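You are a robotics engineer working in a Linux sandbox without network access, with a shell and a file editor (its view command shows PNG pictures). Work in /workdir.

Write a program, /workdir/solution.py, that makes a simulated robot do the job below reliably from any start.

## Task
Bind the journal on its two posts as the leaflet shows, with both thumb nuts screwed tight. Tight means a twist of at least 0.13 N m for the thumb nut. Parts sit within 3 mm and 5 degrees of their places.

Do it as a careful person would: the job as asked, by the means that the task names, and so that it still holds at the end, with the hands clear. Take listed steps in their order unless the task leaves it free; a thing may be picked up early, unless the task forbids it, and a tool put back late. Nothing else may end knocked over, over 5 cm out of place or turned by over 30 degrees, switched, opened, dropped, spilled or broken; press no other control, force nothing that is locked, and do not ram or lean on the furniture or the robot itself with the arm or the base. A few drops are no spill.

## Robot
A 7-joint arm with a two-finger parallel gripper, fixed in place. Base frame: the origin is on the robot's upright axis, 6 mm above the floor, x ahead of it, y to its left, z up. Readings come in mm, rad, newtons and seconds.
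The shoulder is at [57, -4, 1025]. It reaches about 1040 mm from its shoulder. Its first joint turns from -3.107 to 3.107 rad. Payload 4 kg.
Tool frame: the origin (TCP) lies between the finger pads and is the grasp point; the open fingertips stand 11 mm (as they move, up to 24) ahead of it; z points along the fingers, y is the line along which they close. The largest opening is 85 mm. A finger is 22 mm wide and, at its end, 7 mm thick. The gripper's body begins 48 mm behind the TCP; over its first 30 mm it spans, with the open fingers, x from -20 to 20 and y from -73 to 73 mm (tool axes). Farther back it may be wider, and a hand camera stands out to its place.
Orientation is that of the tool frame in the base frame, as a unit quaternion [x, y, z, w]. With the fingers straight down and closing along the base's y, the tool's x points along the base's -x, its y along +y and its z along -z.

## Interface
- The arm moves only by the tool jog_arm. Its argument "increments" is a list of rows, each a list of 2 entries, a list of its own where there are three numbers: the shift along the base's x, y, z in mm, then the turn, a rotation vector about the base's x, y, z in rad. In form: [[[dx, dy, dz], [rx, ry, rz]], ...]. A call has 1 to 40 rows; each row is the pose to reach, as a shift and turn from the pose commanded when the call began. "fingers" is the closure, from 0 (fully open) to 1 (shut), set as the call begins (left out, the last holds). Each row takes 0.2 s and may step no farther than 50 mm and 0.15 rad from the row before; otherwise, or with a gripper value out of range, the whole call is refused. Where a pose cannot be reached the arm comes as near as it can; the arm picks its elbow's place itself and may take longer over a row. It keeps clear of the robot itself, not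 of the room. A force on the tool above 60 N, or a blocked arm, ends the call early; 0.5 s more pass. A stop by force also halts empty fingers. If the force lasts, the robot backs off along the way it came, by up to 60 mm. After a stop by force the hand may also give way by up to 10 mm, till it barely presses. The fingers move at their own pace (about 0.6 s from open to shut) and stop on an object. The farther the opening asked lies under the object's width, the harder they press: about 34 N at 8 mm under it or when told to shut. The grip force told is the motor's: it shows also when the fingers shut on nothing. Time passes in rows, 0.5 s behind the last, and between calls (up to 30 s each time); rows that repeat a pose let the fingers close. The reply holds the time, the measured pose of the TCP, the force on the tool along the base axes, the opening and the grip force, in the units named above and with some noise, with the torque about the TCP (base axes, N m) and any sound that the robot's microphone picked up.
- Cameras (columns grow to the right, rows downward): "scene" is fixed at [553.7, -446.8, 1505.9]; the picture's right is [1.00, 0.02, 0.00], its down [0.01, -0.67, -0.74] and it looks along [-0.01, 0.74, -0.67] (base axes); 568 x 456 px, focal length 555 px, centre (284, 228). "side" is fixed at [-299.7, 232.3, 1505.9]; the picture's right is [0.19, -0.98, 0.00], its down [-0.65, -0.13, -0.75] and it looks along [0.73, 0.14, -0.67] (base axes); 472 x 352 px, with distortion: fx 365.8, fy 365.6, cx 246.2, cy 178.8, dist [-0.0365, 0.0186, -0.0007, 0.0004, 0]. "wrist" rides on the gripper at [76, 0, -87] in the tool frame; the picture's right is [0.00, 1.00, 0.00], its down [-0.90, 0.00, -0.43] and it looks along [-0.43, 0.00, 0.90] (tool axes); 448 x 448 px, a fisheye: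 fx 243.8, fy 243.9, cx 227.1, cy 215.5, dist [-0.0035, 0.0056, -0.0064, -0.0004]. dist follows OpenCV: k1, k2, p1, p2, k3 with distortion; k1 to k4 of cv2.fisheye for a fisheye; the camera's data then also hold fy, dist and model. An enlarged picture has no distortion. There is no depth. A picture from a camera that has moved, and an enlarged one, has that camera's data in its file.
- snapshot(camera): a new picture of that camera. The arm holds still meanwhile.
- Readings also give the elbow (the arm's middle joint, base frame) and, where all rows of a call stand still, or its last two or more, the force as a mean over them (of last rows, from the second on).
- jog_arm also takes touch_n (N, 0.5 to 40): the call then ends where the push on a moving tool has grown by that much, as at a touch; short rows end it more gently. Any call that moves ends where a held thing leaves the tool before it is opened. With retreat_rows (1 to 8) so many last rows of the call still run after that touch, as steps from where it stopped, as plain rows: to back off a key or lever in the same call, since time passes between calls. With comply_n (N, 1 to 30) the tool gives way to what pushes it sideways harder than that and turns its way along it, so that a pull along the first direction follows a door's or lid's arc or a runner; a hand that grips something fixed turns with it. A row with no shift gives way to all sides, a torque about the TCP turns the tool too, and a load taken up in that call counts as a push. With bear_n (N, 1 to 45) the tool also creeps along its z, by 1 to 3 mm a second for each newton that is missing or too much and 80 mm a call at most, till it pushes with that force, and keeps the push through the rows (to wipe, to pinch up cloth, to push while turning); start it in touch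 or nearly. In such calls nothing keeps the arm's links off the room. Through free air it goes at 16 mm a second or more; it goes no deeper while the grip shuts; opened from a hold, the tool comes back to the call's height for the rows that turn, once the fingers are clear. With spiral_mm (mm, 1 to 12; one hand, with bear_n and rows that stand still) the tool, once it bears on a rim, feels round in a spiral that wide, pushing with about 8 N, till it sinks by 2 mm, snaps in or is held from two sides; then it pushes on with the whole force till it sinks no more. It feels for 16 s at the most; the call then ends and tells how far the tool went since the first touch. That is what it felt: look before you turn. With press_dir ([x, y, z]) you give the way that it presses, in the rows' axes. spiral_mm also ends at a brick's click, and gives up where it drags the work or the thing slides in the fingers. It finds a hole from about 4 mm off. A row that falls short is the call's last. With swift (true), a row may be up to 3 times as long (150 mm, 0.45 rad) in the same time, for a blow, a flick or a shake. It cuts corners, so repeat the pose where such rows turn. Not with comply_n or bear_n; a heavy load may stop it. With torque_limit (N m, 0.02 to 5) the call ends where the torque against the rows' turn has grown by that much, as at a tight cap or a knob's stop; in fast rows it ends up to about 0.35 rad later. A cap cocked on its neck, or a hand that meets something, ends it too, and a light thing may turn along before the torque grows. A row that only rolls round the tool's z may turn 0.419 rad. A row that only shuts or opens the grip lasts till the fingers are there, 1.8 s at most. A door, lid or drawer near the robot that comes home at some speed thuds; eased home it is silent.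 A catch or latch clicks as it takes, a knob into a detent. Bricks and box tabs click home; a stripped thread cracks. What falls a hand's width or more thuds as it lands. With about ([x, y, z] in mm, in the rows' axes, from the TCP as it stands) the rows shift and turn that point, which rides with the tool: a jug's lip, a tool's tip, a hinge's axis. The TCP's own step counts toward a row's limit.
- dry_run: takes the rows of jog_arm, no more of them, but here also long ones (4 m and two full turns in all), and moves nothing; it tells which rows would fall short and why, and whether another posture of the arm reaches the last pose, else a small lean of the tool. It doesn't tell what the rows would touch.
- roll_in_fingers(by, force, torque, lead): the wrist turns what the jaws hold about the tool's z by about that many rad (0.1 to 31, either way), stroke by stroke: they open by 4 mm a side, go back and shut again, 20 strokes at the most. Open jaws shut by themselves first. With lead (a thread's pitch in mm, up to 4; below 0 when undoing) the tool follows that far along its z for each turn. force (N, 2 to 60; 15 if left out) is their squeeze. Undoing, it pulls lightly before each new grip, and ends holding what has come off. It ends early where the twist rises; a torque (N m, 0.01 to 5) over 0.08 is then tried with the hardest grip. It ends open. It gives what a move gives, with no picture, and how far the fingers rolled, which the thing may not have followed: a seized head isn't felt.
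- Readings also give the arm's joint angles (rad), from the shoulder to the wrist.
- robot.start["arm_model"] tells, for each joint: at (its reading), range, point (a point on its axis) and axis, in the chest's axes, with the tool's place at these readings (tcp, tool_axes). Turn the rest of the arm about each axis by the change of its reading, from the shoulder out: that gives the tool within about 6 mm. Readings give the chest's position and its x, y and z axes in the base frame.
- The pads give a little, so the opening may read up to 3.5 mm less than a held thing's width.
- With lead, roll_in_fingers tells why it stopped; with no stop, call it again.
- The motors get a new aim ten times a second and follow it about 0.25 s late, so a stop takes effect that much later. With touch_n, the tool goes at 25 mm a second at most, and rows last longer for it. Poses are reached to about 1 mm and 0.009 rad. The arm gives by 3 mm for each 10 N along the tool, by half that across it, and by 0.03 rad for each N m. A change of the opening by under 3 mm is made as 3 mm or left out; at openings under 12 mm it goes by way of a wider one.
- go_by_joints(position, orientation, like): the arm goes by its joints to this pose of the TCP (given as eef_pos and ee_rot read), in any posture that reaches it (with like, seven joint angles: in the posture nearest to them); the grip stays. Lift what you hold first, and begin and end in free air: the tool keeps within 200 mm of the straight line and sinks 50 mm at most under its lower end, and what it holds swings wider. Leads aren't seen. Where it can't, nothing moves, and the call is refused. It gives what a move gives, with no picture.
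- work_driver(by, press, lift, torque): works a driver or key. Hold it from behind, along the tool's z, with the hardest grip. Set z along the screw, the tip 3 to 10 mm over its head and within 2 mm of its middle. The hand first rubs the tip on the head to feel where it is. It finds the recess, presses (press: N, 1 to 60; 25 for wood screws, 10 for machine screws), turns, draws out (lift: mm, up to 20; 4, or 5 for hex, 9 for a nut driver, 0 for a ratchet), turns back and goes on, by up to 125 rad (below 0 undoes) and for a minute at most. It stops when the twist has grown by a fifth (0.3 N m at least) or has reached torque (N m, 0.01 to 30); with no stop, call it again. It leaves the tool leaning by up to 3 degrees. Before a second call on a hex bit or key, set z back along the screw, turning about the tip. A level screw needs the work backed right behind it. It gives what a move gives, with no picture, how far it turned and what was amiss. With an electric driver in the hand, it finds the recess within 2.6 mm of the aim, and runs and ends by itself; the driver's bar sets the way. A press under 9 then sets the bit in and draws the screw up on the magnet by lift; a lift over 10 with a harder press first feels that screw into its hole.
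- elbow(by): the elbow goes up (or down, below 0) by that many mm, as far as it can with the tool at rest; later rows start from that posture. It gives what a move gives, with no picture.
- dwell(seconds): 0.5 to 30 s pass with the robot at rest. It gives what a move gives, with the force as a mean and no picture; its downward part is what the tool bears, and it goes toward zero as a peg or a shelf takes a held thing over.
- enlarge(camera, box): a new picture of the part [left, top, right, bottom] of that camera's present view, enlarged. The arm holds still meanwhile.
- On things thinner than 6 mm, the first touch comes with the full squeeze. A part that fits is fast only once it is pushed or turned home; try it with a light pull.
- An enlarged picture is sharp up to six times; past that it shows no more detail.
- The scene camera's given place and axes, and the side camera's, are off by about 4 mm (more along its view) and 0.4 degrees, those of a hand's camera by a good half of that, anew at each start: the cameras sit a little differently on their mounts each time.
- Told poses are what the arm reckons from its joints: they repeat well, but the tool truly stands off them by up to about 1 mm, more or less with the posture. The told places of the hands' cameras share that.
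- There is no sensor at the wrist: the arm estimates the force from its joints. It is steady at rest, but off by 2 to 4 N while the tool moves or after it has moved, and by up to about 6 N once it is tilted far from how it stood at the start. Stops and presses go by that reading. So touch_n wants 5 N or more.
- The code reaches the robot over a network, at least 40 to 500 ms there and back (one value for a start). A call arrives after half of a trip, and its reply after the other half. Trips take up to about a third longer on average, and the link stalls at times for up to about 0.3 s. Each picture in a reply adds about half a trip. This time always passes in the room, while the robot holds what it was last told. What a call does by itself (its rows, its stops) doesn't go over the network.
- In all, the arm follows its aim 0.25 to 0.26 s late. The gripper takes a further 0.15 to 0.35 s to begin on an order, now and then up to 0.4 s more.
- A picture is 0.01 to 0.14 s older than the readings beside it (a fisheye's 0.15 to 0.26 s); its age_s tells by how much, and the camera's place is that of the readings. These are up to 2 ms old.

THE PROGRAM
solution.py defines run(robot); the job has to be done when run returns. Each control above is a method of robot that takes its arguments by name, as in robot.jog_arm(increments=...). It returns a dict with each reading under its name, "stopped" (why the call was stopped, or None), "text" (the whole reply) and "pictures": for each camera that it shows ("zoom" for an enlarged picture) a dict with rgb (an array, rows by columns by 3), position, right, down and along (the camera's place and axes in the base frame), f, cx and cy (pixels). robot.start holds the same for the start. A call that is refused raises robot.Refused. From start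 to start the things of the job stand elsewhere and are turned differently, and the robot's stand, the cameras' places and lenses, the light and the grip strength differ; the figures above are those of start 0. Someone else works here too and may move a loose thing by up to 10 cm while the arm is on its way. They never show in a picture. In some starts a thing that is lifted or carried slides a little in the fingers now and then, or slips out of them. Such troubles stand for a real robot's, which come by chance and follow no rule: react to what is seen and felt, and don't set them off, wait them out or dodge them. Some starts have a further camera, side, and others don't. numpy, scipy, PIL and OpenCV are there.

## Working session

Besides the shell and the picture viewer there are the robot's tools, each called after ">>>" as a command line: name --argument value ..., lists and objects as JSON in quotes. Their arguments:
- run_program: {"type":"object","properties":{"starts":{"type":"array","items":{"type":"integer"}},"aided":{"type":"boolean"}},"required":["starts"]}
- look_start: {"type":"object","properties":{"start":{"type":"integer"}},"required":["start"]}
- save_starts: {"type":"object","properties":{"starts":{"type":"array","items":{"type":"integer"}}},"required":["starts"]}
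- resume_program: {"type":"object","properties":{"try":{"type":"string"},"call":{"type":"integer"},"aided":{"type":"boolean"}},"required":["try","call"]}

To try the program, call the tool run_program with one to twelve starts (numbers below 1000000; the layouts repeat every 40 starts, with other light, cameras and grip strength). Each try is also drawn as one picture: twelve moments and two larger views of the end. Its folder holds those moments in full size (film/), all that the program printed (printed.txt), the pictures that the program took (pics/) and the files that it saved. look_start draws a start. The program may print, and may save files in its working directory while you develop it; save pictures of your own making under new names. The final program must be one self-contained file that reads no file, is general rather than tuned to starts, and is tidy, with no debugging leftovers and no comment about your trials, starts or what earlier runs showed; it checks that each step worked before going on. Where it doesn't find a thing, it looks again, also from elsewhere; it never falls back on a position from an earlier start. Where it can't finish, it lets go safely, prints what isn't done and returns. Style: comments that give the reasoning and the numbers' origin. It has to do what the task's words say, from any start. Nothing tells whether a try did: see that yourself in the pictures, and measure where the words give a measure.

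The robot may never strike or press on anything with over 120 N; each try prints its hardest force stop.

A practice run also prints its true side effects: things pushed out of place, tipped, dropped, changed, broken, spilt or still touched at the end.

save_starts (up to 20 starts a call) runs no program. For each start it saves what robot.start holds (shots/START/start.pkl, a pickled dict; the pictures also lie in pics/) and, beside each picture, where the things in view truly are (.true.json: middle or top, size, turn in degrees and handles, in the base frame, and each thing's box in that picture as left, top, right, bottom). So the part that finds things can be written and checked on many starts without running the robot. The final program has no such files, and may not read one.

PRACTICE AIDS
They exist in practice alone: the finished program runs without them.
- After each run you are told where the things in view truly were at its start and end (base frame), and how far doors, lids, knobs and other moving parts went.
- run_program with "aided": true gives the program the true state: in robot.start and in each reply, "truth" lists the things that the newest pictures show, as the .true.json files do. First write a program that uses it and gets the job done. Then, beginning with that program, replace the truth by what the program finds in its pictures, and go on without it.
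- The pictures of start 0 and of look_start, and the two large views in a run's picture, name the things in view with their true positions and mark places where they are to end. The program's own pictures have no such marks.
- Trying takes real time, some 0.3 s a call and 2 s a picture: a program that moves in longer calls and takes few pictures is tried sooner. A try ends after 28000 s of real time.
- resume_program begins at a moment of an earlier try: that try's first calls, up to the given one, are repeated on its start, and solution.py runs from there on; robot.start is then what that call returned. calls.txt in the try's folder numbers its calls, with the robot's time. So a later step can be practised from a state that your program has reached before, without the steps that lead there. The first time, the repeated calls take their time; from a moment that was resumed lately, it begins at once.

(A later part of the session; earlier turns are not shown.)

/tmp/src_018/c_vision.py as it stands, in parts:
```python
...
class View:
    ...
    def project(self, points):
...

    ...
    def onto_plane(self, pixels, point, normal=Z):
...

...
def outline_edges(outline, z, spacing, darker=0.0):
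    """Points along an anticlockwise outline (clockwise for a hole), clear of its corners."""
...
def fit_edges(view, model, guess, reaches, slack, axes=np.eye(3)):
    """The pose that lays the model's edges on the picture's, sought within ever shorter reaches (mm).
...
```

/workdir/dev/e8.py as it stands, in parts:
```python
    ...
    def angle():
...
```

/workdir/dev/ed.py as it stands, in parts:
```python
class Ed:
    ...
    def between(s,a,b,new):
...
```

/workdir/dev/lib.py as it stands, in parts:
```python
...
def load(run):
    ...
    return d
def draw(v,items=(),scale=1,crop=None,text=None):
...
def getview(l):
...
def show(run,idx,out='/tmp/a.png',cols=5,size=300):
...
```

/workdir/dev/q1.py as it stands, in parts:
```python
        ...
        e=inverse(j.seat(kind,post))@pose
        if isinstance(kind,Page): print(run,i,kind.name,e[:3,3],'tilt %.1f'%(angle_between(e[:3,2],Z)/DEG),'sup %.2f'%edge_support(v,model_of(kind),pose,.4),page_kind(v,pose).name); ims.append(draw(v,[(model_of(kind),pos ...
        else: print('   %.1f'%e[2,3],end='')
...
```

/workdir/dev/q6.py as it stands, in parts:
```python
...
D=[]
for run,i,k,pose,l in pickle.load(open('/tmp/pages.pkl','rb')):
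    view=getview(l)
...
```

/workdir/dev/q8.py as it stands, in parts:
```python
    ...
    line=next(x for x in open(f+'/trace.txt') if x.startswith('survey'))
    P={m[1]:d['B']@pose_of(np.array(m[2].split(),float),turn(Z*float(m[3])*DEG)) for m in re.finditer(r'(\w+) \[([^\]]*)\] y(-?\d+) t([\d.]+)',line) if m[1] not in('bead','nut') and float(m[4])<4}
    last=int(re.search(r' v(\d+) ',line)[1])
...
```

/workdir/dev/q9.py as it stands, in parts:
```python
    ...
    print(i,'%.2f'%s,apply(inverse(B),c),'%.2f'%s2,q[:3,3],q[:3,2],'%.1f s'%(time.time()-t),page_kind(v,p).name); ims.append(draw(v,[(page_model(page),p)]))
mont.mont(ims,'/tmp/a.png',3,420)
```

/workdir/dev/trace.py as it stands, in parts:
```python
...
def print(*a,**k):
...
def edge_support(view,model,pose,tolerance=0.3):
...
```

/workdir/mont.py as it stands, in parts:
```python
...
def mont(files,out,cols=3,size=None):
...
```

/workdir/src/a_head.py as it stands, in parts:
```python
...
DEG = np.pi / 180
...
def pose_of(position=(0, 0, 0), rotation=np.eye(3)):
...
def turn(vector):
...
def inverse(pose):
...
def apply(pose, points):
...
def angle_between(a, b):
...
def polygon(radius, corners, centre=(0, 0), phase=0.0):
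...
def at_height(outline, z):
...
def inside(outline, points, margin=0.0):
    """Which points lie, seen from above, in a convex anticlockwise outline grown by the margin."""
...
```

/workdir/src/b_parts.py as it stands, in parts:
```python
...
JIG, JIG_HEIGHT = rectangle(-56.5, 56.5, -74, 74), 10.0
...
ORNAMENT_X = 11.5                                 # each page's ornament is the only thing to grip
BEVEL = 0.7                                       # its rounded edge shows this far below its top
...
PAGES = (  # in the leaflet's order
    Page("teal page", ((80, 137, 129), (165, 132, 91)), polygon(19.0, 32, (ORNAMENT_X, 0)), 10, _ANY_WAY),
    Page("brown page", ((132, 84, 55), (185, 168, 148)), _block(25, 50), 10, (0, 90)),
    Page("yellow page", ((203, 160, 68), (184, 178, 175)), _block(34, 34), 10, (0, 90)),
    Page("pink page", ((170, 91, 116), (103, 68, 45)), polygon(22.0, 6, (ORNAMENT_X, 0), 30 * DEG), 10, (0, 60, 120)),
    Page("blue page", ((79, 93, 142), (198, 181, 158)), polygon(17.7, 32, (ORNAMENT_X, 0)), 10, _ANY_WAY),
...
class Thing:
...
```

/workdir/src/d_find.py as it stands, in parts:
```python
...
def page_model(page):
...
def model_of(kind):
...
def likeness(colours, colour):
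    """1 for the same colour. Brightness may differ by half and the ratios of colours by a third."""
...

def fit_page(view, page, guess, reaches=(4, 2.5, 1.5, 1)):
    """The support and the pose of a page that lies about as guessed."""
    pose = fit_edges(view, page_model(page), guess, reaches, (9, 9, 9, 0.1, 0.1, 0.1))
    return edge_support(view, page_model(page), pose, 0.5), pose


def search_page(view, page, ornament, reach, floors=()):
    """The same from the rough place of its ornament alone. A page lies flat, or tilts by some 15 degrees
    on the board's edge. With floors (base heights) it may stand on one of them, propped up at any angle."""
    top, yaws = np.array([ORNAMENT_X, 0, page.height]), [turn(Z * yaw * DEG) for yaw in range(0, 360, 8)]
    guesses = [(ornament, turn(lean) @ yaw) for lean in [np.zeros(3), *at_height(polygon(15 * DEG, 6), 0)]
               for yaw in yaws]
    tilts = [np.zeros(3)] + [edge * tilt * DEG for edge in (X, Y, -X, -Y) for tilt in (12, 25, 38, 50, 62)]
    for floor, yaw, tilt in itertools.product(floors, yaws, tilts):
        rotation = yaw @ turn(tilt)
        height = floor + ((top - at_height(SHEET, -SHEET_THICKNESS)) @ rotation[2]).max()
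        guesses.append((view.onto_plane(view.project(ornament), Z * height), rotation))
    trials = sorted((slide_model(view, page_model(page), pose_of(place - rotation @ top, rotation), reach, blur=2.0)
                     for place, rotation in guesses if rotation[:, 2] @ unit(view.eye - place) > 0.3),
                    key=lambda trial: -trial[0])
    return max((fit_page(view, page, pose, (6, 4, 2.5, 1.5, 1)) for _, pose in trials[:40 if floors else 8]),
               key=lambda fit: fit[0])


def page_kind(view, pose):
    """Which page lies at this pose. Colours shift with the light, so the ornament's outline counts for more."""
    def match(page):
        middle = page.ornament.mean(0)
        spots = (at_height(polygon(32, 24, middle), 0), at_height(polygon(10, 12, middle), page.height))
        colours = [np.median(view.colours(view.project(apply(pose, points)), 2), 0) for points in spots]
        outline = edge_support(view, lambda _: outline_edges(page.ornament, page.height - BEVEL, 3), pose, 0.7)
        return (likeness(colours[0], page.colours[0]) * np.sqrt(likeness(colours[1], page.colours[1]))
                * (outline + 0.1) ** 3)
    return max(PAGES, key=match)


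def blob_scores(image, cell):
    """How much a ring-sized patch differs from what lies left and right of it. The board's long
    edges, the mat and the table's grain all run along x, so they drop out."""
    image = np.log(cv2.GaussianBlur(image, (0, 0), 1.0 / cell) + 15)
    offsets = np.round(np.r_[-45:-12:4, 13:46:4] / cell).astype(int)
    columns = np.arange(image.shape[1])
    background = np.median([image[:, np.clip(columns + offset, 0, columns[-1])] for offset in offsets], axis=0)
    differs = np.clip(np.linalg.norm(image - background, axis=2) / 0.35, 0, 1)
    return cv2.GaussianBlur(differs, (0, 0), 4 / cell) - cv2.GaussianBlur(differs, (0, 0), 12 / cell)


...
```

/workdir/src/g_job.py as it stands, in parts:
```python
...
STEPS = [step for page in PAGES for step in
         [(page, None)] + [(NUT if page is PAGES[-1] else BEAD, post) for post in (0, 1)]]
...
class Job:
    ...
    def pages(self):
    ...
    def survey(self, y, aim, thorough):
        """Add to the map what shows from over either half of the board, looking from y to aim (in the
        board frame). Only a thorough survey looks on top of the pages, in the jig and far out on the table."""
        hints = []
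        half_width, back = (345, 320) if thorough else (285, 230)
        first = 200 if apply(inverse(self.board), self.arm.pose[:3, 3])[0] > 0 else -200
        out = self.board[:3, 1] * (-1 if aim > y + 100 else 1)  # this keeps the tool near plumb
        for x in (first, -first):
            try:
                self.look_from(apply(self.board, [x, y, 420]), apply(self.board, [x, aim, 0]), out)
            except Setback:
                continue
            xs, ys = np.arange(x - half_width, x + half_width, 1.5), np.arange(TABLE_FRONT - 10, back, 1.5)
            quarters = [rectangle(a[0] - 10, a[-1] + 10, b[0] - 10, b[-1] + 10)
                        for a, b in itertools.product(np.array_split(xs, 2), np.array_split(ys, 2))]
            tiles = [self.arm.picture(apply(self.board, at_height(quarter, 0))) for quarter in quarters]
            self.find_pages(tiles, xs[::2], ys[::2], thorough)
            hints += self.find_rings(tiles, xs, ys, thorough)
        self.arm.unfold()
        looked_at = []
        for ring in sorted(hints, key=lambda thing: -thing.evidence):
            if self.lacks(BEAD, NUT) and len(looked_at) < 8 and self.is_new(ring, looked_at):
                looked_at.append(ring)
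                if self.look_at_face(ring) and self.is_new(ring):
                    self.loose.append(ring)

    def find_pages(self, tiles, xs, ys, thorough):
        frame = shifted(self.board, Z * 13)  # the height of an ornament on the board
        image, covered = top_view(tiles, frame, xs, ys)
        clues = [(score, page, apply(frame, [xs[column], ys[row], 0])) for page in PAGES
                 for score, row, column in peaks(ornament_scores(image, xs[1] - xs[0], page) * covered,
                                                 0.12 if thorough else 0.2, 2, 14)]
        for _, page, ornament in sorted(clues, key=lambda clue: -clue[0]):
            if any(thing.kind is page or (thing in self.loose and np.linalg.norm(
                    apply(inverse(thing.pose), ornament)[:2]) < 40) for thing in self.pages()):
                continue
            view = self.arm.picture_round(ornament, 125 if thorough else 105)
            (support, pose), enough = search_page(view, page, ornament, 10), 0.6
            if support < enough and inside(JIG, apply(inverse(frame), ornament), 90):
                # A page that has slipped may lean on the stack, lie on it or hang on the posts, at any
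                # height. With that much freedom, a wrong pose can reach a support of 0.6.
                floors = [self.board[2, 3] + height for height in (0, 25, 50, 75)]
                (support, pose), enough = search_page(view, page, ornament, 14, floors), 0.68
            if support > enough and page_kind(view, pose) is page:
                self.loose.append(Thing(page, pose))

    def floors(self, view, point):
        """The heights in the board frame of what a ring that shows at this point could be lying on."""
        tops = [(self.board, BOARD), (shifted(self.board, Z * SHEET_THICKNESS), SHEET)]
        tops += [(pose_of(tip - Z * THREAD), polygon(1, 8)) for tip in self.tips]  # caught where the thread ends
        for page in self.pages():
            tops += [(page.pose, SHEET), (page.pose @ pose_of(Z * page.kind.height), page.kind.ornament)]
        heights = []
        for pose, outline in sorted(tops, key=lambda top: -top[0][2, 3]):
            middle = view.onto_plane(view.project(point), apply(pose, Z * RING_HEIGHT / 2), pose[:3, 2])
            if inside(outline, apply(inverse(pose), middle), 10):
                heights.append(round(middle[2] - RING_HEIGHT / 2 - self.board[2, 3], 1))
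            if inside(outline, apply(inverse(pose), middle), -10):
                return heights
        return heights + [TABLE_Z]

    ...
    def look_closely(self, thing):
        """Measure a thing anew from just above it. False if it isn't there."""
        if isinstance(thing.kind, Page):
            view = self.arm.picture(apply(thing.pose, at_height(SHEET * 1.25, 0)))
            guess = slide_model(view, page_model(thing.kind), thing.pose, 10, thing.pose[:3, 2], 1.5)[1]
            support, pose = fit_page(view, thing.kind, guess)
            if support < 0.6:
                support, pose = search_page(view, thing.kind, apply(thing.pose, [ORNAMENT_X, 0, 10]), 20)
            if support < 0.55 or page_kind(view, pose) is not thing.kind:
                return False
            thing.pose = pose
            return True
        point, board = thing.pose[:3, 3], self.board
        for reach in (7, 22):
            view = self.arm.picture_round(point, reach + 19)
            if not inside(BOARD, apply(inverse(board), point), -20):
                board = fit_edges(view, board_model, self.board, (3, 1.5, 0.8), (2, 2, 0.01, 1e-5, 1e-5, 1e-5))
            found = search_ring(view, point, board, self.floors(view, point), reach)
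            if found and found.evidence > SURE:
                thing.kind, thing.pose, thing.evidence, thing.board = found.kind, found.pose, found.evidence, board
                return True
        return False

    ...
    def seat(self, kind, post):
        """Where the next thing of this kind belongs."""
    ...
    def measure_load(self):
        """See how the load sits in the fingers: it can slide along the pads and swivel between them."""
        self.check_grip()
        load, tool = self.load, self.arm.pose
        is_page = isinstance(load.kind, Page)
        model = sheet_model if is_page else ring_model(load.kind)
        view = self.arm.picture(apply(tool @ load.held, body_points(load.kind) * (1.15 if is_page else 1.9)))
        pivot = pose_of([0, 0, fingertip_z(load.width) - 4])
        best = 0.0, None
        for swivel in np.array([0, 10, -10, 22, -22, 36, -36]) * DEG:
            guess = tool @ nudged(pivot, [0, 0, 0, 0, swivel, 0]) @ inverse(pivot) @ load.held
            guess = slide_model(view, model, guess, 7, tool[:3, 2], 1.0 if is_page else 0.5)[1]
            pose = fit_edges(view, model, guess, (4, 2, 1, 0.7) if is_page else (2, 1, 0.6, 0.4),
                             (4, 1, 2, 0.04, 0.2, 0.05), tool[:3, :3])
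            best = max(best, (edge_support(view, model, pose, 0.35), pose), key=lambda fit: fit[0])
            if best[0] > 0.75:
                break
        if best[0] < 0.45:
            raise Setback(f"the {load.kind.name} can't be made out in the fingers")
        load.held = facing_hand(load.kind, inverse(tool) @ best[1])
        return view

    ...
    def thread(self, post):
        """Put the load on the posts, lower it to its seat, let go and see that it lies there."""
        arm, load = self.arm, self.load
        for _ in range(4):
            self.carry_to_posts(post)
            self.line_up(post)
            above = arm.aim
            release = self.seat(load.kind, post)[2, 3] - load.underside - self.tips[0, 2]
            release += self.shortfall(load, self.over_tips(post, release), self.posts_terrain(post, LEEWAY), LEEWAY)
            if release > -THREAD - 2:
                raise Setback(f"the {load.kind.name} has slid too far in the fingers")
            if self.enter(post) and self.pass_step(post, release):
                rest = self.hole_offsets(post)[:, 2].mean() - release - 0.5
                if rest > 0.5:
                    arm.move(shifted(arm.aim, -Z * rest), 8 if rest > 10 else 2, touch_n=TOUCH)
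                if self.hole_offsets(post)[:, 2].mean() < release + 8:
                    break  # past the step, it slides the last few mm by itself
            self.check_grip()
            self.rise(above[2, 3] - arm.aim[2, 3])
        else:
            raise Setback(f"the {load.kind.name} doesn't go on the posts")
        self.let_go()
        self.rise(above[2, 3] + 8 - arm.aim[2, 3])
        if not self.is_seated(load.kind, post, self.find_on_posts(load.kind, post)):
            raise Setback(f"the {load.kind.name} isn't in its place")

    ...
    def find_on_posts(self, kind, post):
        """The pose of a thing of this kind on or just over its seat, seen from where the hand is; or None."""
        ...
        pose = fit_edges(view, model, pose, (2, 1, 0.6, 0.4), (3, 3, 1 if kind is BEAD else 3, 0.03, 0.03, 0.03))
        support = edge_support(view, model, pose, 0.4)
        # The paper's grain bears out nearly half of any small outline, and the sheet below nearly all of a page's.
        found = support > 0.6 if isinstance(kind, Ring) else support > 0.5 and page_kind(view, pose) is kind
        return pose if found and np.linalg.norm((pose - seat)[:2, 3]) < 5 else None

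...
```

```bash
cd /workdir && cat > dev/q11.py <<'EOF'
from dev.p1 import *
ims=[]
for st in (19,14,4,3,8,22,0,1):
    run=f'027_start{st}'; d=load(run); j=job(0,run)
    kind=PAGES[int(j.board[1,3])%6]
    for i,l in enumerate(d['log']):
        if 'find_on_posts' not in l['tag']: continue
        v=getview(l); j.arm.picture=lambda p:v
        pose=j.find_on_posts(kind,None)
        if pose is None: continue
        e=inverse(j.seat(kind,None))@pose
        out=edge_support(v, lambda _: outline_edges(kind.ornament, kind.height - BEVEL, 3), pose, 0.7)
        print(run,i,kind.name,e[:3,3],'tilt %.1f'%(angle_between(e[:3,2],Z)/DEG),'sup %.2f'%edge_support(v,model_of(kind),pose,.4),'%.2f'%out); ims.append(draw(v,[(model_of(kind),pose)],text=f'{st} {i}'))
mont.mont(ims,'/tmp/a.png',4,320)
EOF
python3 -m dev.q11; for s in 1 3 0; do echo; echo == $s; grep -v -e '^find_rings' -e ^survey -e ^find_tips runs/027_start$s/trace.txt | cut -c1-170; done
```

```text
027_start14 42 brown page [-0.09 -0.12 -0.98] tilt 2.2 sup 0.56 0.40
027_start4 42 pink page [-1.06  0.74 -0.41] tilt 0.6 sup 0.53 0.38
027_start22 154 teal page [0.33 0.77 0.51] tilt 0.9 sup 0.89 1.00
027_start0 243 blue page [ 0.03 -0.45  0.41] tilt 0.4 sup 0.91 1.00
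027_start1 407 teal page [-0.64 -0.3   0.09] tilt 0.3 sup 0.92 1.00

== 1
find_board[c15 v7 1.3s] (array([423.69, 456.4 , 749.7 ]), -43.2, array([-1.87, -0.83, -0.15]))
take_stock[c54 v43 13.8s] 10 beads 2 nuts 6 pages
plan_grasp[c54 v43 0.4s] [414.5  80.9  23.5] y34 t10.5 held [-15.29  -7.56  23.15] sk18.1 direct False
look_closely[c57 v44 0.1s] teal page [398.2  81.3  -0.2] y-10 t12.5 e0 sup0.14 
plan_grasp[c57 v44 0.5s] [411.1  73.5  24. ] y63 t13.2 held [ -1.67 -10.    26.6 ] sk12.5 direct True
look_closely[c59 v45 0.1s] teal page [397.6  81.8  -0.5] y-10 t12.6 e0 sup0.29 
plan_grasp[c59 v45 0.5s] [410.5  74.   23.6] y63 t13.3 held [-1.68 -9.99 26.59] sk12.6 direct True
measure_load[c64 v46 0.0s] [ -2.05 -11.72  27.13] sk12.2 sup0.94 part [396.   82.1  29.7] y-9 t12.6 F[ 0.8  0.1 -0.6]
pick[c64 v46 15.6s] open 37.2 q[0.   0.37 0.17]
measure_load[c69 v49 0.0s] [ -1.46 -11.7   26.85] sk12.3 sup0.97 part [-108.2  -45.9   95.1] y-0 t0.2 F[-0.1  0.8  1.3]
DROP at [-36.3  69.7  92.4] y-0 t0.3
!! Part 1: dev drop.
find_on_posts[c76 v50 0.1s] None sup0.37
find_on_posts[c79 v51 0.0s] None sup0.49
take_stock[c142 v107 40.9s] 10 beads 2 nuts 6 pages
plan_grasp[c142 v107 0.5s] [-22.5  81.1  79.4] y78 t12.2 held [-13.73 -11.86  21.32] sk49.1 direct False
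look_closely[c145 v108 0.1s] teal page [-35.3  71.3  53. ] y-2 t50.6 e0 sup0.33 
plan_grasp[c145 v108 0.4s] [-23.6  80.7  77.3] y88 t7.0 held [-12.62 -11.54  22.75] sk57.6 direct False
measure_load[c150 v109 0.0s] [-12.23 -11.69  23.46] sk57.5 sup0.95 part [-35.5  71.7  82.1] y-3 t50.4 F[ 0.5  0.5 -1.3]
pick[c150 v109 1.1s] open 37.2 q[-0.02  1.01 -0.18]
plan_spot[c150 v109 0.5s] [182.3  77.9  26.5] y149 t57.5
set_down[c154 v109 0.5s] [165.   75.1   4.2] y58 t0.1
plan_grasp[c154 v109 0.2s] [171.   84.8  28.6] y-137 t0.1 held [11.11 -2.97 24.42] sk0.0 direct True
look_closely[c156 v110 0.0s] teal page [164.7  76.1   3.7] y59 t0.5 e50 sup0.28 
plan_grasp[c156 v110 0.1s] [170.7  85.7  28.2] y-136 t0.5 held [11.12 -2.99 24.43] sk0.0 direct True
measure_load[c161 v111 0.0s] [10.87 -3.39 24.94] sk0.3 sup0.92 part [164.5  76.2  33.4] y59 t0.3 F[ 0.5  0.  -0.3]
pick[c161 v111 0.5s] open 37.6 q[-0.64  0.75  2.27]
measure_load[c165 v114 0.0s] [10.77 -3.39 24.94] sk0.3 sup0.95 part [ 27.6 -14.3  94.8] y0 t0.1 F[ 0.3 -0.9  0.5]
DROP at [ -8.6 -42.8  92.5] y0 t0.1
!! Part 1: dev drop.
find_on_posts[c171 v115 0.0s] None sup0.22
find_on_posts[c174 v116 0.0s] None sup0.30
take_stock[c211 v150 18.2s] 10 beads 2 nuts 6 pages
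plan_grasp[c211 v150 0.6s] [ 18.1 -41.7  55.1] y90 t53.8 held [ 0.25 -8.4  24.08] sk0.0 direct True
look_closely[c214 v151 0.0s] teal page [ -6.4 -40.   48.1] y-4 t54.2 e0 sup0.34 
plan_grasp[c214 v151 0.4s] [ 18.  -40.   55.5] y90 t54.2 held [ 0.19 -8.34 24.08] sk0.0 direct True
!! Part 1: the teal page isn't in the fingers as planned.
!! Part 1: a move ended early (out of reach).
find_on_posts[c226 v152 0.0s] None sup0.47
find_on_posts[c229 v153 0.0s] None sup0.49
take_stock[c266 v187 17.7s] 10 beads 2 nuts 6 pages
plan_grasp[c266 v187 0.7s] [  7.8 -33.4  61.5] y-67 t56.6 held [-1.02  3.33 25.46] sk9.5 direct True
look_closely[c270 v188 0.0s] teal page [-15.1 -36.   49.6] y-6 t61.3 e0 sup0.23 
plan_grasp[c270 v188 0.7s] [  7.3 -30.7  62.2] y-65 t56.8 held [-0.66  2.   26.15] sk11.4 direct True
measure_load[c275 v189 0.0s] [ 0.27  9.54 27.02] sk14.4 sup0.90 part [-18.7 -40.5  85. ] y-3 t64.2 F[ 0.3 -0.1  0.1]
pick[c275 v189 1.7s] open 36.9 q[ 0.12  1.02 -1.94]
measure_load[c281 v192 0.0s] [ 0.04  9.59 27.25] sk14.5 sup0.97 part [-106.1   24.    94.5] y-0 t0.4 F[-0.4  0.   1.9]
DROP at [ 69.6 -56.3  92.4] y-0 t0.3
!! Part 1: dev drop.
find_on_posts[c287 v193 0.0s] None sup0.45
find_on_posts[c290 v194 0.0s] None sup0.32
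look_closely[c411 v308 1.2s] thumb nut [235.5 243.8  -7.3] y174 t90.0 e16 sup0.29 NOT THERE
look_closely[c414 v310 1.2s] thumb nut [235.5 243.8  -7.3] y174 t90.0 e16 sup0.29 NOT THERE
look_closely[c417 v312 1.3s] thumb nut [-59.4 -63.7  11.8] y0 t71.5 e15 sup0.29 NOT THERE
look_closely[c420 v314 2.3s] spacer bead [-310.3  -56.4    8.9] y-158 t89.9 e12 sup0.29 NOT THERE
look_closely[c425 v316 2.2s] spacer bead [-310.3  -56.4    8.9] y-158 t89.9 e12 sup0.29 NOT THERE
look_closely[c499 v387 2.2s] thumb nut [42.9 72.3 13.7] y-89 t89.9 e15 sup0.29 NOT THERE
look_closely[c503 v389 1.2s] thumb nut [42.9 72.3 13.7] y-89 t89.9 e15 sup0.29 NOT THERE
look_closely[c507 v391 2.3s] spacer bead [-48.   72.2  11.9] y-89 t89.9 e14 sup0.29 NOT THERE
look_closely[c511 v393 2.3s] spacer bead [-48.   72.2  11.9] y-89 t89.9 e14 sup0.29 NOT THERE
look_closely[c515 v395 2.1s] thumb nut [-332.   135.8   13.2] y92 t89.9 e13 sup0.29 NOT THERE
look_closely[c519 v397 2.1s] thumb nut [-332.   135.8   13.2] y92 t89.9 e13 sup0.29 NOT THERE
take_stock[c519 v397 104.7s] 8 beads 2 nuts 6 pages
plan_grasp[c519 v397 0.1s] [ 83.3 -57.4  36.1] y-165 t1.9 held [11.18  3.02 24.44] sk0.0 direct True
look_closely[c522 v398 0.0s] teal page [ 71.9 -56.2  12.2] y0 t1.6 e0 sup0.32 
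plan_grasp[c522 v398 0.1s] [ 82.7 -56.1  37. ] y-165 t1.6 held [11.18  3.01 24.44] sk0.0 direct True
measure_load[c527 v399 0.0s] [10.9   2.75 24.39] sk0.3 sup0.88 part [ 71.9 -56.4  42.9] y0 t1.4 F[-0.9  0.8 -0.7]
pick[c527 v399 0.4s] open 37.6 q[0.25 1.53 2.04]
measure_load[c531 v402 0.0s] [10.75  2.36 24.29] sk0.2 sup0.95 part [27.3 13.7 95.5] y-0 t0.2 F[ 0.1 -1.2  1.5]
measure_load[c533 v403 0.0s] [11.09  2.36 24.68] sk0.2 sup0.94 part [ 0.2 -0.4 87.7] y-0 t0.1 F[ 1.3 -0.7  0.8]
measure_load[c535 v404 0.0s] [10.64  2.28 24.45] sk0.2 sup0.95 part [-1.2 -0.4 88.4] y-0 t0.0 F[ 1.2 -1.1  0.3]
measure_load[c537 v405 0.0s] [10.84  2.75 24.16] sk0.3 sup0.87 part [-0.5 -0.8 76.7] y-0 t0.2 F[ 0.3 -0.8  2.5]
measure_load[c539 v406 0.0s] [11.07  2.7  23.63] sk0.4 sup0.89 part [-1.1 -0.5 69. ] y-1 t0.3 F[-0.9 -0.9  1.8]
find_on_posts[c543 v407 0.0s] [-0.7 -0.3  6.1] y-0 t0.3 sup0.24
add[c543 v407 204.4s] ==== 1 teal page done at 646 s, wall 821
wall 823 s

== 3
find_board[c15 v7 1.3s] (array([385.05, 462.9 , 750.05]), -48.4, array([-0.53,  1.43, -0.68]))
take_stock[c47 v37 17.6s] 10 beads 2 nuts 6 pages
plan_grasp[c47 v37 0.5s] [396.8 101.9  24.6] y-150 t11.2 held [14.23  2.39 24.04] sk8.0 direct True
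look_closely[c50 v38 0.1s] teal page [378.8  99.3   3.4] y16 t16.7 e0 sup0.32 
plan_grasp[c50 v38 0.3s] [396.4 102.7  25. ] y-150 t11.0 held [14.21  2.42 24.06] sk7.5 direct True
measure_load[c55 v39 0.1s] [14.55  2.33 24.75] sk7.4 sup0.31 part [378.8  99.4  33.2] y16 t17.0 F[-0.7 -1.3 -1.4]
pick[c55 v39 18.8s] open 37.5 q[-0.76  0.45  2.4 ]
measure_load[c60 v42 0.0s] [13.69  2.19 24.59] sk7.7 sup0.84 part [27.6 15.9 95.5] y0 t0.6 F[ 0.4  0.3 -0.4]
DROP at [ 36.1 -76.   91.5] y0 t0.3
!! Part 1: dev drop.
find_on_posts[c66 v43 0.1s] None sup0.25
find_on_posts[c69 v44 0.0s] None sup0.25
look_closely[c190 v157 1.2s] spacer bead [57.9 50.1 13. ] y-180 t70.5 e13 sup0.14 NOT THERE
look_closely[c261 v225 2.3s] thumb nut [41.  69.3 13.8] y-90 t89.9 e16 sup0.14 NOT THERE
look_closely[c265 v227 2.4s] thumb nut [41.  69.3 13.8] y-90 t89.9 e16 sup0.14 NOT THERE
look_closely[c268 v229 1.3s] spacer bead [  68.3 -149.1   10.2] y-118 t59.4 e14 sup0.14 NOT THERE
look_closely[c273 v231 1.1s] thumb nut [-57.7 -61.3  14.8] y-0 t72.2 e14 sup0.14 NOT THERE
look_closely[c276 v233 1.2s] spacer bead [-190.2  130.3   12.1] y2 t90.0 e14 sup0.14 NOT THERE
look_closely[c280 v235 1.2s] spacer bead [-190.2  130.3   12.1] y2 t90.0 e14 sup0.14 NOT THERE
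look_closely[c283 v237 2.2s] thumb nut [-333.   132.9   13.9] y92 t89.9 e13 sup0.14 NOT THERE
look_closely[c287 v239 2.2s] thumb nut [-333.   132.9   13.9] y92 t89.9 e13 sup0.14 NOT THERE
look_closely[c291 v241 2.3s] spacer bead [-134.7  135.6    8.9] y92 t89.9 e13 sup0.14 NOT THERE
look_closely[c295 v243 2.2s] spacer bead [-134.7  135.6    8.9] y92 t89.9 e13 sup0.14 NOT THERE
take_stock[c295 v243 118.7s] 10 beads 1 nuts 6 pages
plan_grasp[c295 v243 0.1s] [ 49.1 -74.2  37. ] y-164 t1.5 held [11.12  3.04 24.44] sk0.0 direct True
look_closely[c298 v244 0.0s] teal page [ 37.8 -75.5  11.8] y0 t1.8 e0 sup0.28 
plan_grasp[c298 v244 0.1s] [ 48.8 -74.9  36.5] y-165 t1.8 held [11.15  3.05 24.44] sk0.0 direct True
measure_load[c303 v245 0.0s] [10.83  1.92 24.45] sk0.4 sup0.84 part [ 38.3 -75.9  42.4] y0 t1.4 F[ 0.2 -0.6 -0.7]
pick[c303 v245 0.5s] open 37.5 q[-0.08  1.66  1.58]
measure_load[c307 v248 0.0s] [10.54  2.48 24.33] sk0.6 sup0.92 part [27.3 16.3 95.5] y0 t0.3 F[-1.2 -1.  -0.2]
DROP at [65.1 21.7 91.9] y-0 t0.6
!! Part 1: dev drop.
find_on_posts[c314 v249 0.0s] None sup0.18
find_on_posts[c317 v250 0.0s] None sup0.24
look_closely[c442 v368 2.3s] thumb nut [12.9 55.7 23.5] y90 t48.6 e16 sup0.11 NOT THERE
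look_closely[c445 v370 2.3s] spacer bead [-336.6  137.9   12.7] y90 t43.4 e14 sup0.11 NOT THERE
look_closely[c449 v372 1.2s] thumb nut [-56.7  21.1  14.8] y-0 t70.0 e13 sup0.11 NOT THERE
look_closely[c452 v374 1.2s] thumb nut [-56.7   3.5  14.8] y-0 t69.7 e12 sup0.11 NOT THERE
look_closely[c520 v438 2.8s] thumb nut [30.2 79.9 10.8] y-89 t89.9 e18 sup0.11 NOT THERE
look_closely[c524 v440 2.7s] thumb nut [30.2 79.9 10.8] y-89 t89.9 e18 sup0.11 NOT THERE
look_closely[c529 v442 1.4s] spacer bead [-190.5  130.3   11.6] y2 t90.0 e15 sup0.11 NOT THERE
look_closely[c532 v444 1.5s] spacer bead [-190.5  130.3   11.6] y2 t90.0 e15 sup0.11 NOT THERE
look_closely[c535 v446 2.5s] spacer bead [-134.8  135.6    8.9] y91 t89.9 e13 sup0.11 NOT THERE
look_closely[c540 v448 2.6s] spacer bead [-134.8  135.6    8.9] y91 t89.9 e13 sup0.11 NOT THERE
look_closely[c545 v450 2.7s] spacer bead [-45.   71.8  11.9] y-90 t89.9 e12 sup0.11 NOT THERE
look_closely[c550 v452 4.0s] spacer bead [-45.   71.8  11.9] y-90 t89.9 e12 sup0.11 NOT THERE
take_stock[c550 v452 134.7s] 9 beads 2 nuts 6 pages
plan_grasp[c550 v452 0.2s] [77.8 21.9 38. ] y-164 t1.6 held [11.18  2.98 24.44] sk0.0 direct True
look_closely[c553 v453 0.1s] teal page [67.1 21.6 11.8] y1 t1.8 e0 sup0.19 
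plan_grasp[c553 v453 0.2s] [78.  21.6 36.6] y-164 t1.8 held [11.19  2.98 24.44] sk0.0 direct True
measure_load[c558 v454 0.0s] [11.02  2.96 24.73] sk0.3 sup0.88 part [67.  21.9 41.7] y1 t1.6 F[ 0.5  0.  -1.4]
pick[c558 v454 0.6s] open 37.5 q[0.26 1.34 1.89]
measure_load[c562 v457 0.0s] [11.02  2.35 24.97] sk0.2 sup0.90 part [27.4 15.3 95. ] y-0 t0.2 F[ 0.7  0.4 -0.3]
DROP at [ 25.3 -23.   92.1] y0 t0.4
!! Part 1: dev drop.
find_on_posts[c569 v458 0.1s] [ 0.1 -0.1  4.8] y0 t0.5 sup0.26
add[c569 v458 274.6s] ==== 1 teal page done at 843 s, wall 970
wall 971 s

== 0
find_board[c15 v7 1.3s] (array([521.37, 340.93, 752.34]), -41.3, array([ 0.63, -0.73,  3.9 ]))
look_closely[c68 v56 0.3s] spacer bead [  23.8 -186.8   -9.1] y149 t89.9 e45 sup0.67 
look_closely[c72 v57 0.3s] thumb nut [  72.5 -174.9   -7.2] y88 t89.8 e45 sup0.67 
look_closely[c74 v58 0.3s] spacer bead [ -13.7 -164.7   -9.1] y90 t89.9 e50 sup0.67 
take_stock[c74 v58 21.8s] 10 beads 2 nuts 6 pages
plan_grasp[c74 v58 0.3s] [-289.    75.1   28.8] y166 t0.2 held [11.12 -2.98 24.76] sk0.0 direct True
look_closely[c78 v59 0.1s] blue page [-300.5   73.9    3.4] y1 t0.1 e0 sup0.38 
plan_grasp[c78 v59 0.1s] [-289.1   74.1   28.2] y166 t0.1 held [11.11 -2.98 24.76] sk0.0 direct True
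measure_load[c83 v60 0.1s] [11.38 -3.12 22.56] sk3.0 sup0.38 part [-300.7   74.2   36.2] y1 t3.0 F[-2.7 -1.9 -1.9]
pick[c83 v60 22.6s] open 35.6 q[-0.92  0.88  0.68]
measure_load[c87 v63 0.0s] [11.5  -3.13 24.4 ] sk0.3 sup0.93 part [ 33.8 -23.5  93. ] y0 t2.6 F[-2.1 -2.6 -0.7]
DROP at [-53.8  13.7  92.6] y-0 t0.3
!! Part 1: dev drop.
find_on_posts[c94 v64 0.0s] None sup0.43
find_on_posts[c97 v65 0.1s] None sup0.41
look_closely[c151 v115 0.3s] spacer bead [  23.8 -186.9   -9.1] y147 t90.0 e47 sup0.67 
look_closely[c155 v116 0.3s] thumb nut [  72.5 -174.9   -7.2] y89 t89.8 e46 sup0.67 
look_closely[c157 v117 0.3s] spacer bead [ -13.5 -165.2   -9.1] y90 t89.9 e47 sup0.67 
take_stock[c157 v117 30.3s] 10 beads 2 nuts 6 pages
plan_grasp[c157 v117 0.6s] [-80.8  23.5  71.4] y-43 t47.5 held [-3.81  7.98 27.9 ] sk13.3 direct True
look_closely[c160 v118 0.0s] blue page [-64.7  22.5  44.6] y-6 t58.5 e0 sup0.32 
plan_grasp[c160 v118 0.7s] [-78.9  24.6  71.5] y136 t47.9 held [ 6.94 -8.49 28.41] sk12.6 direct True
look_closely[c163 v119 0.0s] blue page [-65.7  22.3  42.9] y-6 t60.1 e0 sup0.42 
plan_grasp[c163 v119 0.7s] [-81.6  25.6  67.7] y137 t48.0 held [ 3.86 -8.25 28.25] sk14.4 direct True
measure_load[c168 v120 0.0s] [ 4.2  -5.63 30.2 ] sk13.9 sup0.89 part [-63.5  25.1  73.2] y-5 t60.0 F[-3.5  0.1 -2.3]
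pick[c168 v120 2.3s] open 35.2 q[-0.21  1.24  0.21]
measure_load[c174 v123 0.0s] [ 4.39 -5.44 29.79] sk14.1 sup0.99 part [ 33.7 -22.7  95.4] y-0 t0.3 F[-1.5 -3.1 -0.9]
DROP at [-30.1  14.6  91.8] y-0 t0.3
!! Part 1: dev drop.
find_on_posts[c180 v124 0.0s] None sup0.37
find_on_posts[c183 v125 0.0s] None sup0.31
look_closely[c235 v173 0.3s] spacer bead [  23.9 -186.7   -9.1] y153 t90.0 e46 sup0.69 
look_closely[c239 v174 0.3s] thumb nut [  72.6 -174.6   -7.2] y87 t89.8 e47 sup0.69 
look_closely[c241 v175 0.3s] spacer bead [ -13.5 -164.8   -9.1] y92 t90.0 e49 sup0.69 
take_stock[c241 v175 26.8s] 10 beads 2 nuts 6 pages
plan_grasp[c241 v175 0.4s] [23.7  8.7 58.1] y-79 t50.7 held [-2.1   8.22 24.58] sk0.0 direct True
look_closely[c244 v176 0.0s] blue page [-1.1  7.5 45.5] y3 t50.9 e0 sup0.36 
plan_grasp[c244 v176 0.4s] [23.4  7.7 54.4] y-80 t50.9 held [-2.06  8.21 24.58] sk0.0 direct True
measure_load[c249 v177 0.0s] [-1.57 11.12 24.93] sk0.8 sup0.91 part [-2.5  6.3 77.4] y5 t50.7 F[ 1.1 -2.6 -0.8]
pick[c249 v177 1.0s] open 35.2 q[-0.3   0.75 -2.24]
measure_load[c255 v180 0.0s] [-2.   10.83 23.61] sk2.7 sup0.85 part [-103.5   42.    96.4] y-0 t3.3 F[-0.4 -2.2 -0.9]
DROP at [ -4.4 -20.3  92.4] y-0 t0.4
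!! Part 1: dev drop.
find_on_posts[c263 v181 0.0s] None sup0.29
find_on_posts[c266 v182 0.0s] None sup0.38
look_closely[c317 v229 0.2s] spacer bead [  23.7 -187.    -9.1] y149 t90.0 e46 sup0.65 
look_closely[c321 v230 0.3s] thumb nut [  72.6 -174.7   -7.2] y87 t89.9 e46 sup0.65 
look_closely[c323 v231 0.3s] spacer bead [ -13.6 -165.1   -9.1] y90 t89.9 e48 sup0.65 
take_stock[c323 v231 26.0s] 10 beads 2 nuts 6 pages
plan_grasp[c323 v231 0.4s] [ 22.2 -18.   56.8] y-81 t51.6 held [-2.38  8.05 24.58] sk0.0 direct True
look_closely[c326 v232 0.0s] blue page [ -1.5 -19.4  45.7] y-5 t51.0 e0 sup0.43 
plan_grasp[c326 v232 0.3s] [ 22.9 -19.7  54.6] y-82 t51.0 held [-2.37  8.11 24.59] sk0.0 direct True
measure_load[c331 v233 0.0s] [-3.96 11.02 24.93] sk0.1 sup0.95 part [ -3.6 -18.5  77.8] y-6 t51.0 F[ 0.  -3.  -0.1]
pick[c331 v233 0.9s] open 35.6 q[-0.27  0.87 -2.27]
measure_load[c337 v236 0.0s] [-3.51 10.62 24.75] sk0.1 sup0.97 part [-103.3   41.3   94.8] y-0 t0.0 F[-0.9 -1.6  1.1]
measure_load[c339 v237 0.0s] [-3.79  9.74 25.32] sk0.4 sup0.94 part [ 0.6 -0.8 88.1] y-0 t0.3 F[-0.5 -1.1 -1.3]
measure_load[c341 v238 0.0s] [-3.49 10.65 25.11] sk0.4 sup0.97 part [-1.1 -0.8 87.9] y-0 t0.3 F[-0.6 -1.4 -1.2]
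measure_load[c343 v239 0.0s] [-3.38 10.69 24.96] sk0.5 sup0.96 part [ 0.5 -0.6 87.8] y-0 t0.3 F[-2.4 -1.6 -1.9]
measure_load[c345 v240 0.0s] [-3.62 10.83 24.75] sk1.0 sup0.95 part [-0.3 -0.7 76.7] y0 t0.5 F[-1.1 -2.1 -0.4]
measure_load[c347 v241 0.0s] [-3.37 10.73 23.46] sk3.7 sup0.84 part [ 0.1 -0.4 71.5] y0 t3.3 F[-1.7  0.2  2.6]
measure_load[c349 v242 0.0s] [-4.05 10.91 24.1 ] sk4.9 sup0.91 part [-0.7 -0.9 67.8] y-1 t1.2 F[-2.  -1.7 -1.3]
  call 350 jog_arm {'touch_n': 8.0} eef_pos: [529.4, 334.3, 785.5] | contact_force: [-1.1, -0.8, 0.8] | moment: [0.07, -0.06, -0.03] | opening: 35.6 | stopped in row 9: T
find_on_posts[c353 v243 0.0s] [ 0.  -0.5  6.4] y-1 t0.4 sup0.39
add[c353 v243 111.7s] ==== 1 blue page done at 484 s, wall 569
wall 571 s
```

View /tmp/a.png

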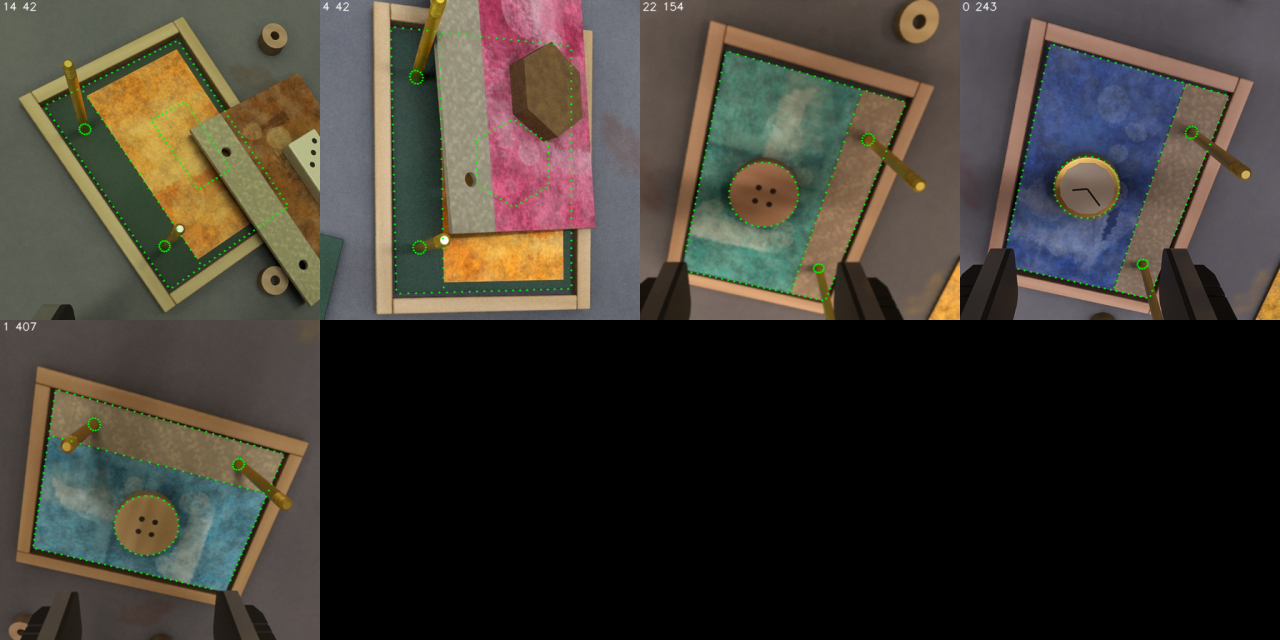

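```bash
cd /workdir && cat > dev/q12.py <<'EOF'
from dev.p1 import *
import re
R=[]
for f in sorted(glob.glob('/workdir/runs/02[137]_*')):
    run=f.split('/')[-1]; d=load(run); j=job(0,run)
    for line in open(f+'/trace.txt'):
        m=re.match(r'find_on_posts\[c\d+ v(\d+) .*?\] \[(.*)\] y(-?\d+)',line)
        if not m: continue
        l=d['log'][int(m[1])]; kind=STEPS[l['step']][0] if run[:3]!='027' else PAGES[int(j.board[1,3])%6]
        if not isinstance(kind,Page): continue
        v=getview(l); p=d['B']@pose_of(np.array(m[2].split(),float),turn(Z*float(m[3])*DEG)); model=model_of(kind)
        p=fit_edges(v,model,p,(1,.6,.4),(3,3,3,.03,.03,.03))
        om=lambda _: outline_edges(kind.ornament, kind.height - BEVEL, 3)
        R.append((kind.name,run,int(m[1]),edge_support(v,model,p,.4),edge_support(v,om,p,0.7),edge_support(v,om,p,1.0)))
for p in PAGES:
    print(p.name); 
    for r in sorted([r for r in R if r[0]==p.name],key=lambda r:r[4])[:5]: print('   %s %d  %.2f %.2f %.2f'%r[1:])
    print('   sup',np.sort([r[3] for r in R if r[0]==p.name])[:6])
EOF
python3 -m dev.q12
```

```text
teal page
   027_start3 458  0.57 0.36 0.39
   021_start12 68  0.92 0.97 0.97
   023_start14 41  0.92 0.97 0.97
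   023_start19 63  0.92 0.97 1.00
   023_start22 68  0.90 0.97 1.00
   sup [0.57 0.87 0.89 0.89 0.89 0.9 ]
brown page
   027_start14 42  0.62 0.40 0.47
   021_start0 106  0.93 1.00 1.00
   021_start1 84  0.88 1.00 1.00
   021_start10 100  0.81 1.00 1.00
   021_start11 99  0.89 1.00 1.00
   sup [0.62 0.81 0.86 0.86 0.86 0.88]
yellow page
   021_start0 135  0.75 0.50 1.00
   021_start6 101  0.73 0.68 1.00
   023_start8 125  0.61 0.70 1.00
   023_start20 101  0.77 0.73 1.00
   023_start22 132  0.77 0.77 1.00
   sup [0.61 0.68 0.73 0.75 0.76 0.76]
pink page
   027_start4 42  0.53 0.34 0.44
   023_start18 167  0.74 0.83 0.67
   021_start3 185  0.75 0.90 0.81
   023_start14 160  0.87 0.90 0.76
   023_start23 152  0.83 0.90 0.83
   sup [0.53 0.74 0.74 0.74 0.75 0.76]
blue page
   027_start8 180  0.56 0.14 0.25
   021_start6 225  0.84 0.75 1.00
   021_start1 177  0.88 0.84 0.88
   021_start16 236  0.84 0.84 0.84
   021_start10 204  0.80 0.91 0.97
   sup [0.56 0.74 0.78 0.8  0.81 0.81]
front cover
   027_start19 36  0.58 0.26 0.23
   021_start12 222  0.74 0.79 0.60
   021_start1 204  0.75 0.85 0.27
   021_start6 256  0.86 0.85 0.23
   023_start20 218  0.85 0.85 0.33
   sup [0.58 0.74 0.75 0.78 0.78 0.8 ]
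```

```bash
cd /workdir && python3 - <<'EOF'
from dev.ed import Ed
with Ed('src/d_find.py') as e:
    e.between('def page_kind(view, pose):','def blob_scores(','''def ornament_support(view, page, pose, tolerance):
    return edge_support(view, lambda _: outline_edges(page.ornament, page.height - BEVEL, 3), pose, tolerance)


def page_kind(view, pose):
    """Which page lies at this pose. Colours shift with the light, so the ornament's outline counts for more."""
    def match(page):
        middle = page.ornament.mean(0)
        spots = (at_height(polygon(32, 24, middle), 0), at_height(polygon(10, 12, middle), page.height))
        colours = [np.median(view.colours(view.project(apply(pose, points)), 2), 0) for points in spots]
        return (likeness(colours[0], page.colours[0]) * np.sqrt(likeness(colours[1], page.colours[1]))
                * (ornament_support(view, page, pose, 0.7) + 0.1) ** 3)
    return max(PAGES, key=match)


def page_shows(view, page, pose):
    """Whether this page lies at this pose. Any other sheet there bears out most of its edges, so the
    ornament's count as much as all of them. The paper's grain bears out nearly half of those by chance."""
    ornament = max(ornament_support(view, page, pose, tolerance) for tolerance in (0.7, 1.0))
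    return (edge_support(view, page_model(page), pose, 0.5) + ornament) / 2 > 0.62 and page_kind(view, pose) is page


''')
EOF
cat > dev/q13.py <<'EOF'
from dev.p1 import *
import re
def sc(v,page,pose): return edge_support(v,page_model(page),pose,.5),max(ornament_support(v,page,pose,t) for t in (.7,1.))
R=[]
for run,i,k,pose,l in pickle.load(open('/tmp/pages.pkl','rb')): R.append(('close',run,i,k,*sc(getview(l),PAGES[k],pose)))
for f in sorted(glob.glob('/workdir/runs/02[137]_*')):
    run=f.split('/')[-1]; d=load(run); j=job(0,run)
    for line in open(f+'/trace.txt'):
        m=re.match(r'find_on_posts\[c\d+ v(\d+) .*?\] \[(.*)\] y(-?\d+)',line)
        if not m: continue
        l=d['log'][int(m[1])]; kind=STEPS[l['step']][0] if run[:3]!='027' else PAGES[int(j.board[1,3])%6]
        if not isinstance(kind,Page): continue
        v=getview(l); p=d['B']@pose_of(np.array(m[2].split(),float),turn(Z*float(m[3])*DEG))
        p=fit_edges(v,model_of(kind),p,(1,.6,.4),(3,3,3,.03,.03,.03)); R.append(('seat',run,int(m[1]),PAGES.index(kind),*sc(v,kind,p)))
    if run[:3]=='027': continue
    line=next(x for x in open(f+'/trace.txt') if x.startswith('survey'))
    P={m[1]:(d['B']@pose_of(np.array(m[2].split(),float),turn(Z*float(m[3])*DEG)),float(m[4])) for m in re.finditer(r'(\w+) \[([^\]]*)\] y(-?\d+) t([\d.]+)',line) if m[1] not in('bead','nut')}
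    last=int(re.search(r' v(\d+) ',line)[1])
    for i,l in enumerate(d['log'][:last+1]):
        if not l['tag'].endswith('find_pages'): continue
        view=getview(l); c=view.onto_plane(np.array(view.rgb.shape[1::-1])/2,d['B'][:3,3]+13*Z)
        n=min(P,key=lambda n:np.linalg.norm(P[n][0][:3,3]-c))
        if np.linalg.norm(P[n][0][:3,3]-c)>50: continue
        k=[p.name.split()[0] for p in PAGES].index(n); s,pose=fit_page(view,PAGES[k],P[n][0]) if P[n][1]<4 else search_page(view,PAGES[k],apply(P[n][0],[ORNAMENT_X,0,10]),10)
        R.append(('far',run,i,k,*sc(view,PAGES[k],pose)))
for t in ('close','seat','far'):
    for r in sorted([r for r in R if r[0]==t],key=lambda r:r[4]+r[5])[:9]: print('%s %s %d page %d %.2f %.2f'%r,'%.2f'%((r[4]+r[5])/2))
EOF
python3 -m dev.q13
```

```text
close 023_start14 241 page 5 0.92 0.69 0.80
close 021_start4 168 page 5 0.87 0.77 0.82
close 023_start23 204 page 5 0.90 0.75 0.82
close 023_start9 224 page 5 0.91 0.75 0.83
close 023_start20 209 page 5 0.77 0.90 0.83
close 021_start6 248 page 5 0.85 0.83 0.84
close 023_start22 273 page 5 0.86 0.83 0.84
close 021_start1 196 page 5 0.91 0.79 0.85
close 023_start21 254 page 5 0.91 0.85 0.88
seat 027_start8 180 page 4 0.56 0.25 0.40
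seat 027_start19 36 page 5 0.57 0.26 0.42
seat 027_start3 458 page 0 0.58 0.39 0.49
seat 027_start4 42 page 3 0.56 0.44 0.50
seat 027_start14 42 page 1 0.62 0.47 0.55
seat 021_start12 222 page 5 0.77 0.79 0.78
seat 023_start18 167 page 3 0.78 0.83 0.81
seat 021_start1 204 page 5 0.77 0.85 0.81
seat 021_start3 185 page 3 0.74 0.90 0.82
far 021_start16 13 page 0 0.76 0.34 0.55
far 023_start23 31 page 5 0.83 0.56 0.69
far 023_start18 13 page 3 0.86 0.60 0.73
far 023_start8 41 page 5 0.84 0.65 0.75
far 021_start10 38 page 5 0.77 0.73 0.75
far 023_start17 31 page 5 0.82 0.69 0.75
far 021_start11 38 page 5 0.88 0.63 0.76
far 021_start3 34 page 5 0.82 0.73 0.77
far 021_start1 36 page 5 0.87 0.69 0.78
```

```bash
cd /workdir && python3 - <<'EOF'
from dev.ed import Ed
with Ed('src/g_job.py') as e:
    e.between('''            (support, pose), enough = search_page(view, page, ornament, 10), 0.6''','''    def floors(self, view, point):''','''            # A page that has slipped may lean on the stack, lie on it or hang on the posts, at any height.
            at_jig = inside(JIG, apply(inverse(frame), ornament), 90)
            for heights in [(), (0, 25, 50, 75)] if at_jig else [()]:
                pose = search_page(view, page, ornament, 12, [self.board[2, 3] + height for height in heights])
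                if page_shows(view, page, pose):
                    self.loose.append(Thing(page, pose))
                    break

''')
    e.between('''            support, pose = fit_page(view, thing.kind, guess)''','''            thing.pose = pose
            return True''','''            pose = fit_page(view, thing.kind, guess)
            if not page_shows(view, thing.kind, pose):
                pose = search_page(view, thing.kind, apply(thing.pose, [ORNAMENT_X, 0, thing.kind.height]), 20)
                if not page_shows(view, thing.kind, pose):
                    return False
''')
    e.between('''        support = edge_support(view, model, pose, 0.4)''','''        return pose if found and np''','''        found = page_shows(view, kind, pose) if isinstance(kind, Page) else edge_support(view, model, pose, 0.4) > 0.6
''')
with Ed('src/d_find.py') as e:
    e.between('def fit_page(','''    top, yaws =''','''def fit_page(view, page, guess, reaches=(4, 2.5, 1.5, 1)):
    """The pose of a page that lies about as guessed."""
    return fit_edges(view, page_model(page), guess, reaches, (9, 9, 9, 0.1, 0.1, 0.1))


def search_page(view, page, ornament, reach, floors=()):
    """The same from the rough place of its ornament alone. A page lies flat, or tilts by some 15 degrees
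    on the board's edge. With floors (base heights) it may stand on one of them, propped up at any angle."""
''')
    e.rep('''               key=lambda fit: fit[0])


def ornament_support''','''               key=lambda pose: edge_support(view, page_model(page), pose, 0.5))


def ornament_support''')
EOF
python3 dev/lib.py 021_start16 12-14,33 4 320; grep -n -m8 -e look_closely -e '!!' -e ^survey runs/021_start16/trace.txt | cut -c1-200; python3 - <<'EOF'
import sys; sys.path.insert(0,'/workdir')
from dev.lib import *
show('027_start1',[151,152,153,188,189],'/tmp/b.png',5,260)
EOF
sed -n 214,226p runs/027_start1/calls.txt | tr '\n' ';'
```

```text
4:survey[c46 v32 6.1s] False 10 beads 2 nuts: pink [321.4 -57.9   3.1] y-82 t0.9 e0; teal [382.2 108.6   5.4] y-176 t17.4 e0; bead [   0.2 -150.5    5. ] y-0 t0.2 e61; bead [126.4  46.7   5. ] y-0 t0.
7:look_closely[c49 v33 0.1s] teal page [386.1 110.    1.4] y-175 t19.3 e0 sup0.31 
12:!! Part 1: a move ended early (stopped in row 7: the held thing left the tool; the commanded pose is now the measured one).
17:survey[c93 v61 5.7s] False 10 beads 2 nuts: teal [322.  103.5   8.3] y-146 t5.0 e0; pink [321.6 -58.3   3.5] y-82 t1.0 e0; bead [   0.5 -150.5    5. ] y0 t0.2 e62; bead [126.6  46.6   5. ] y-0 t0.1
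20:look_closely[c96 v62 0.1s] teal page [322.6 103.3   8. ] y-146 t5.1 e0 sup0.35 
34:look_closely[c122 v74 0.1s] spacer bead [  54.1 -106.1    5. ] y-0 t0.2 e61 sup0.22 
46:look_closely[c142 v82 0.1s] spacer bead [135.1   3.    5. ] y-0 t0.2 e61 sup0.85 
58:look_closely[c163 v90 0.1s] brown page [-307.4 -106.4    2.7] y99 t0.1 e0 sup0.30 
214 280.1 s enlarge;215 281.6 s jog_arm;216 284.0 s jog_arm;217 285.8 s jog_arm;218 286.8 s jog_arm;219 289.3 s jog_arm;220 290.4 s jog_arm;221 291.4 s jog_arm;222 292.5 s jog_arm;223 295.6 s jog_arm;224 297.4 s go_by_joints;225 299.1 s jog_arm;226 299.2 s enlarge;
```

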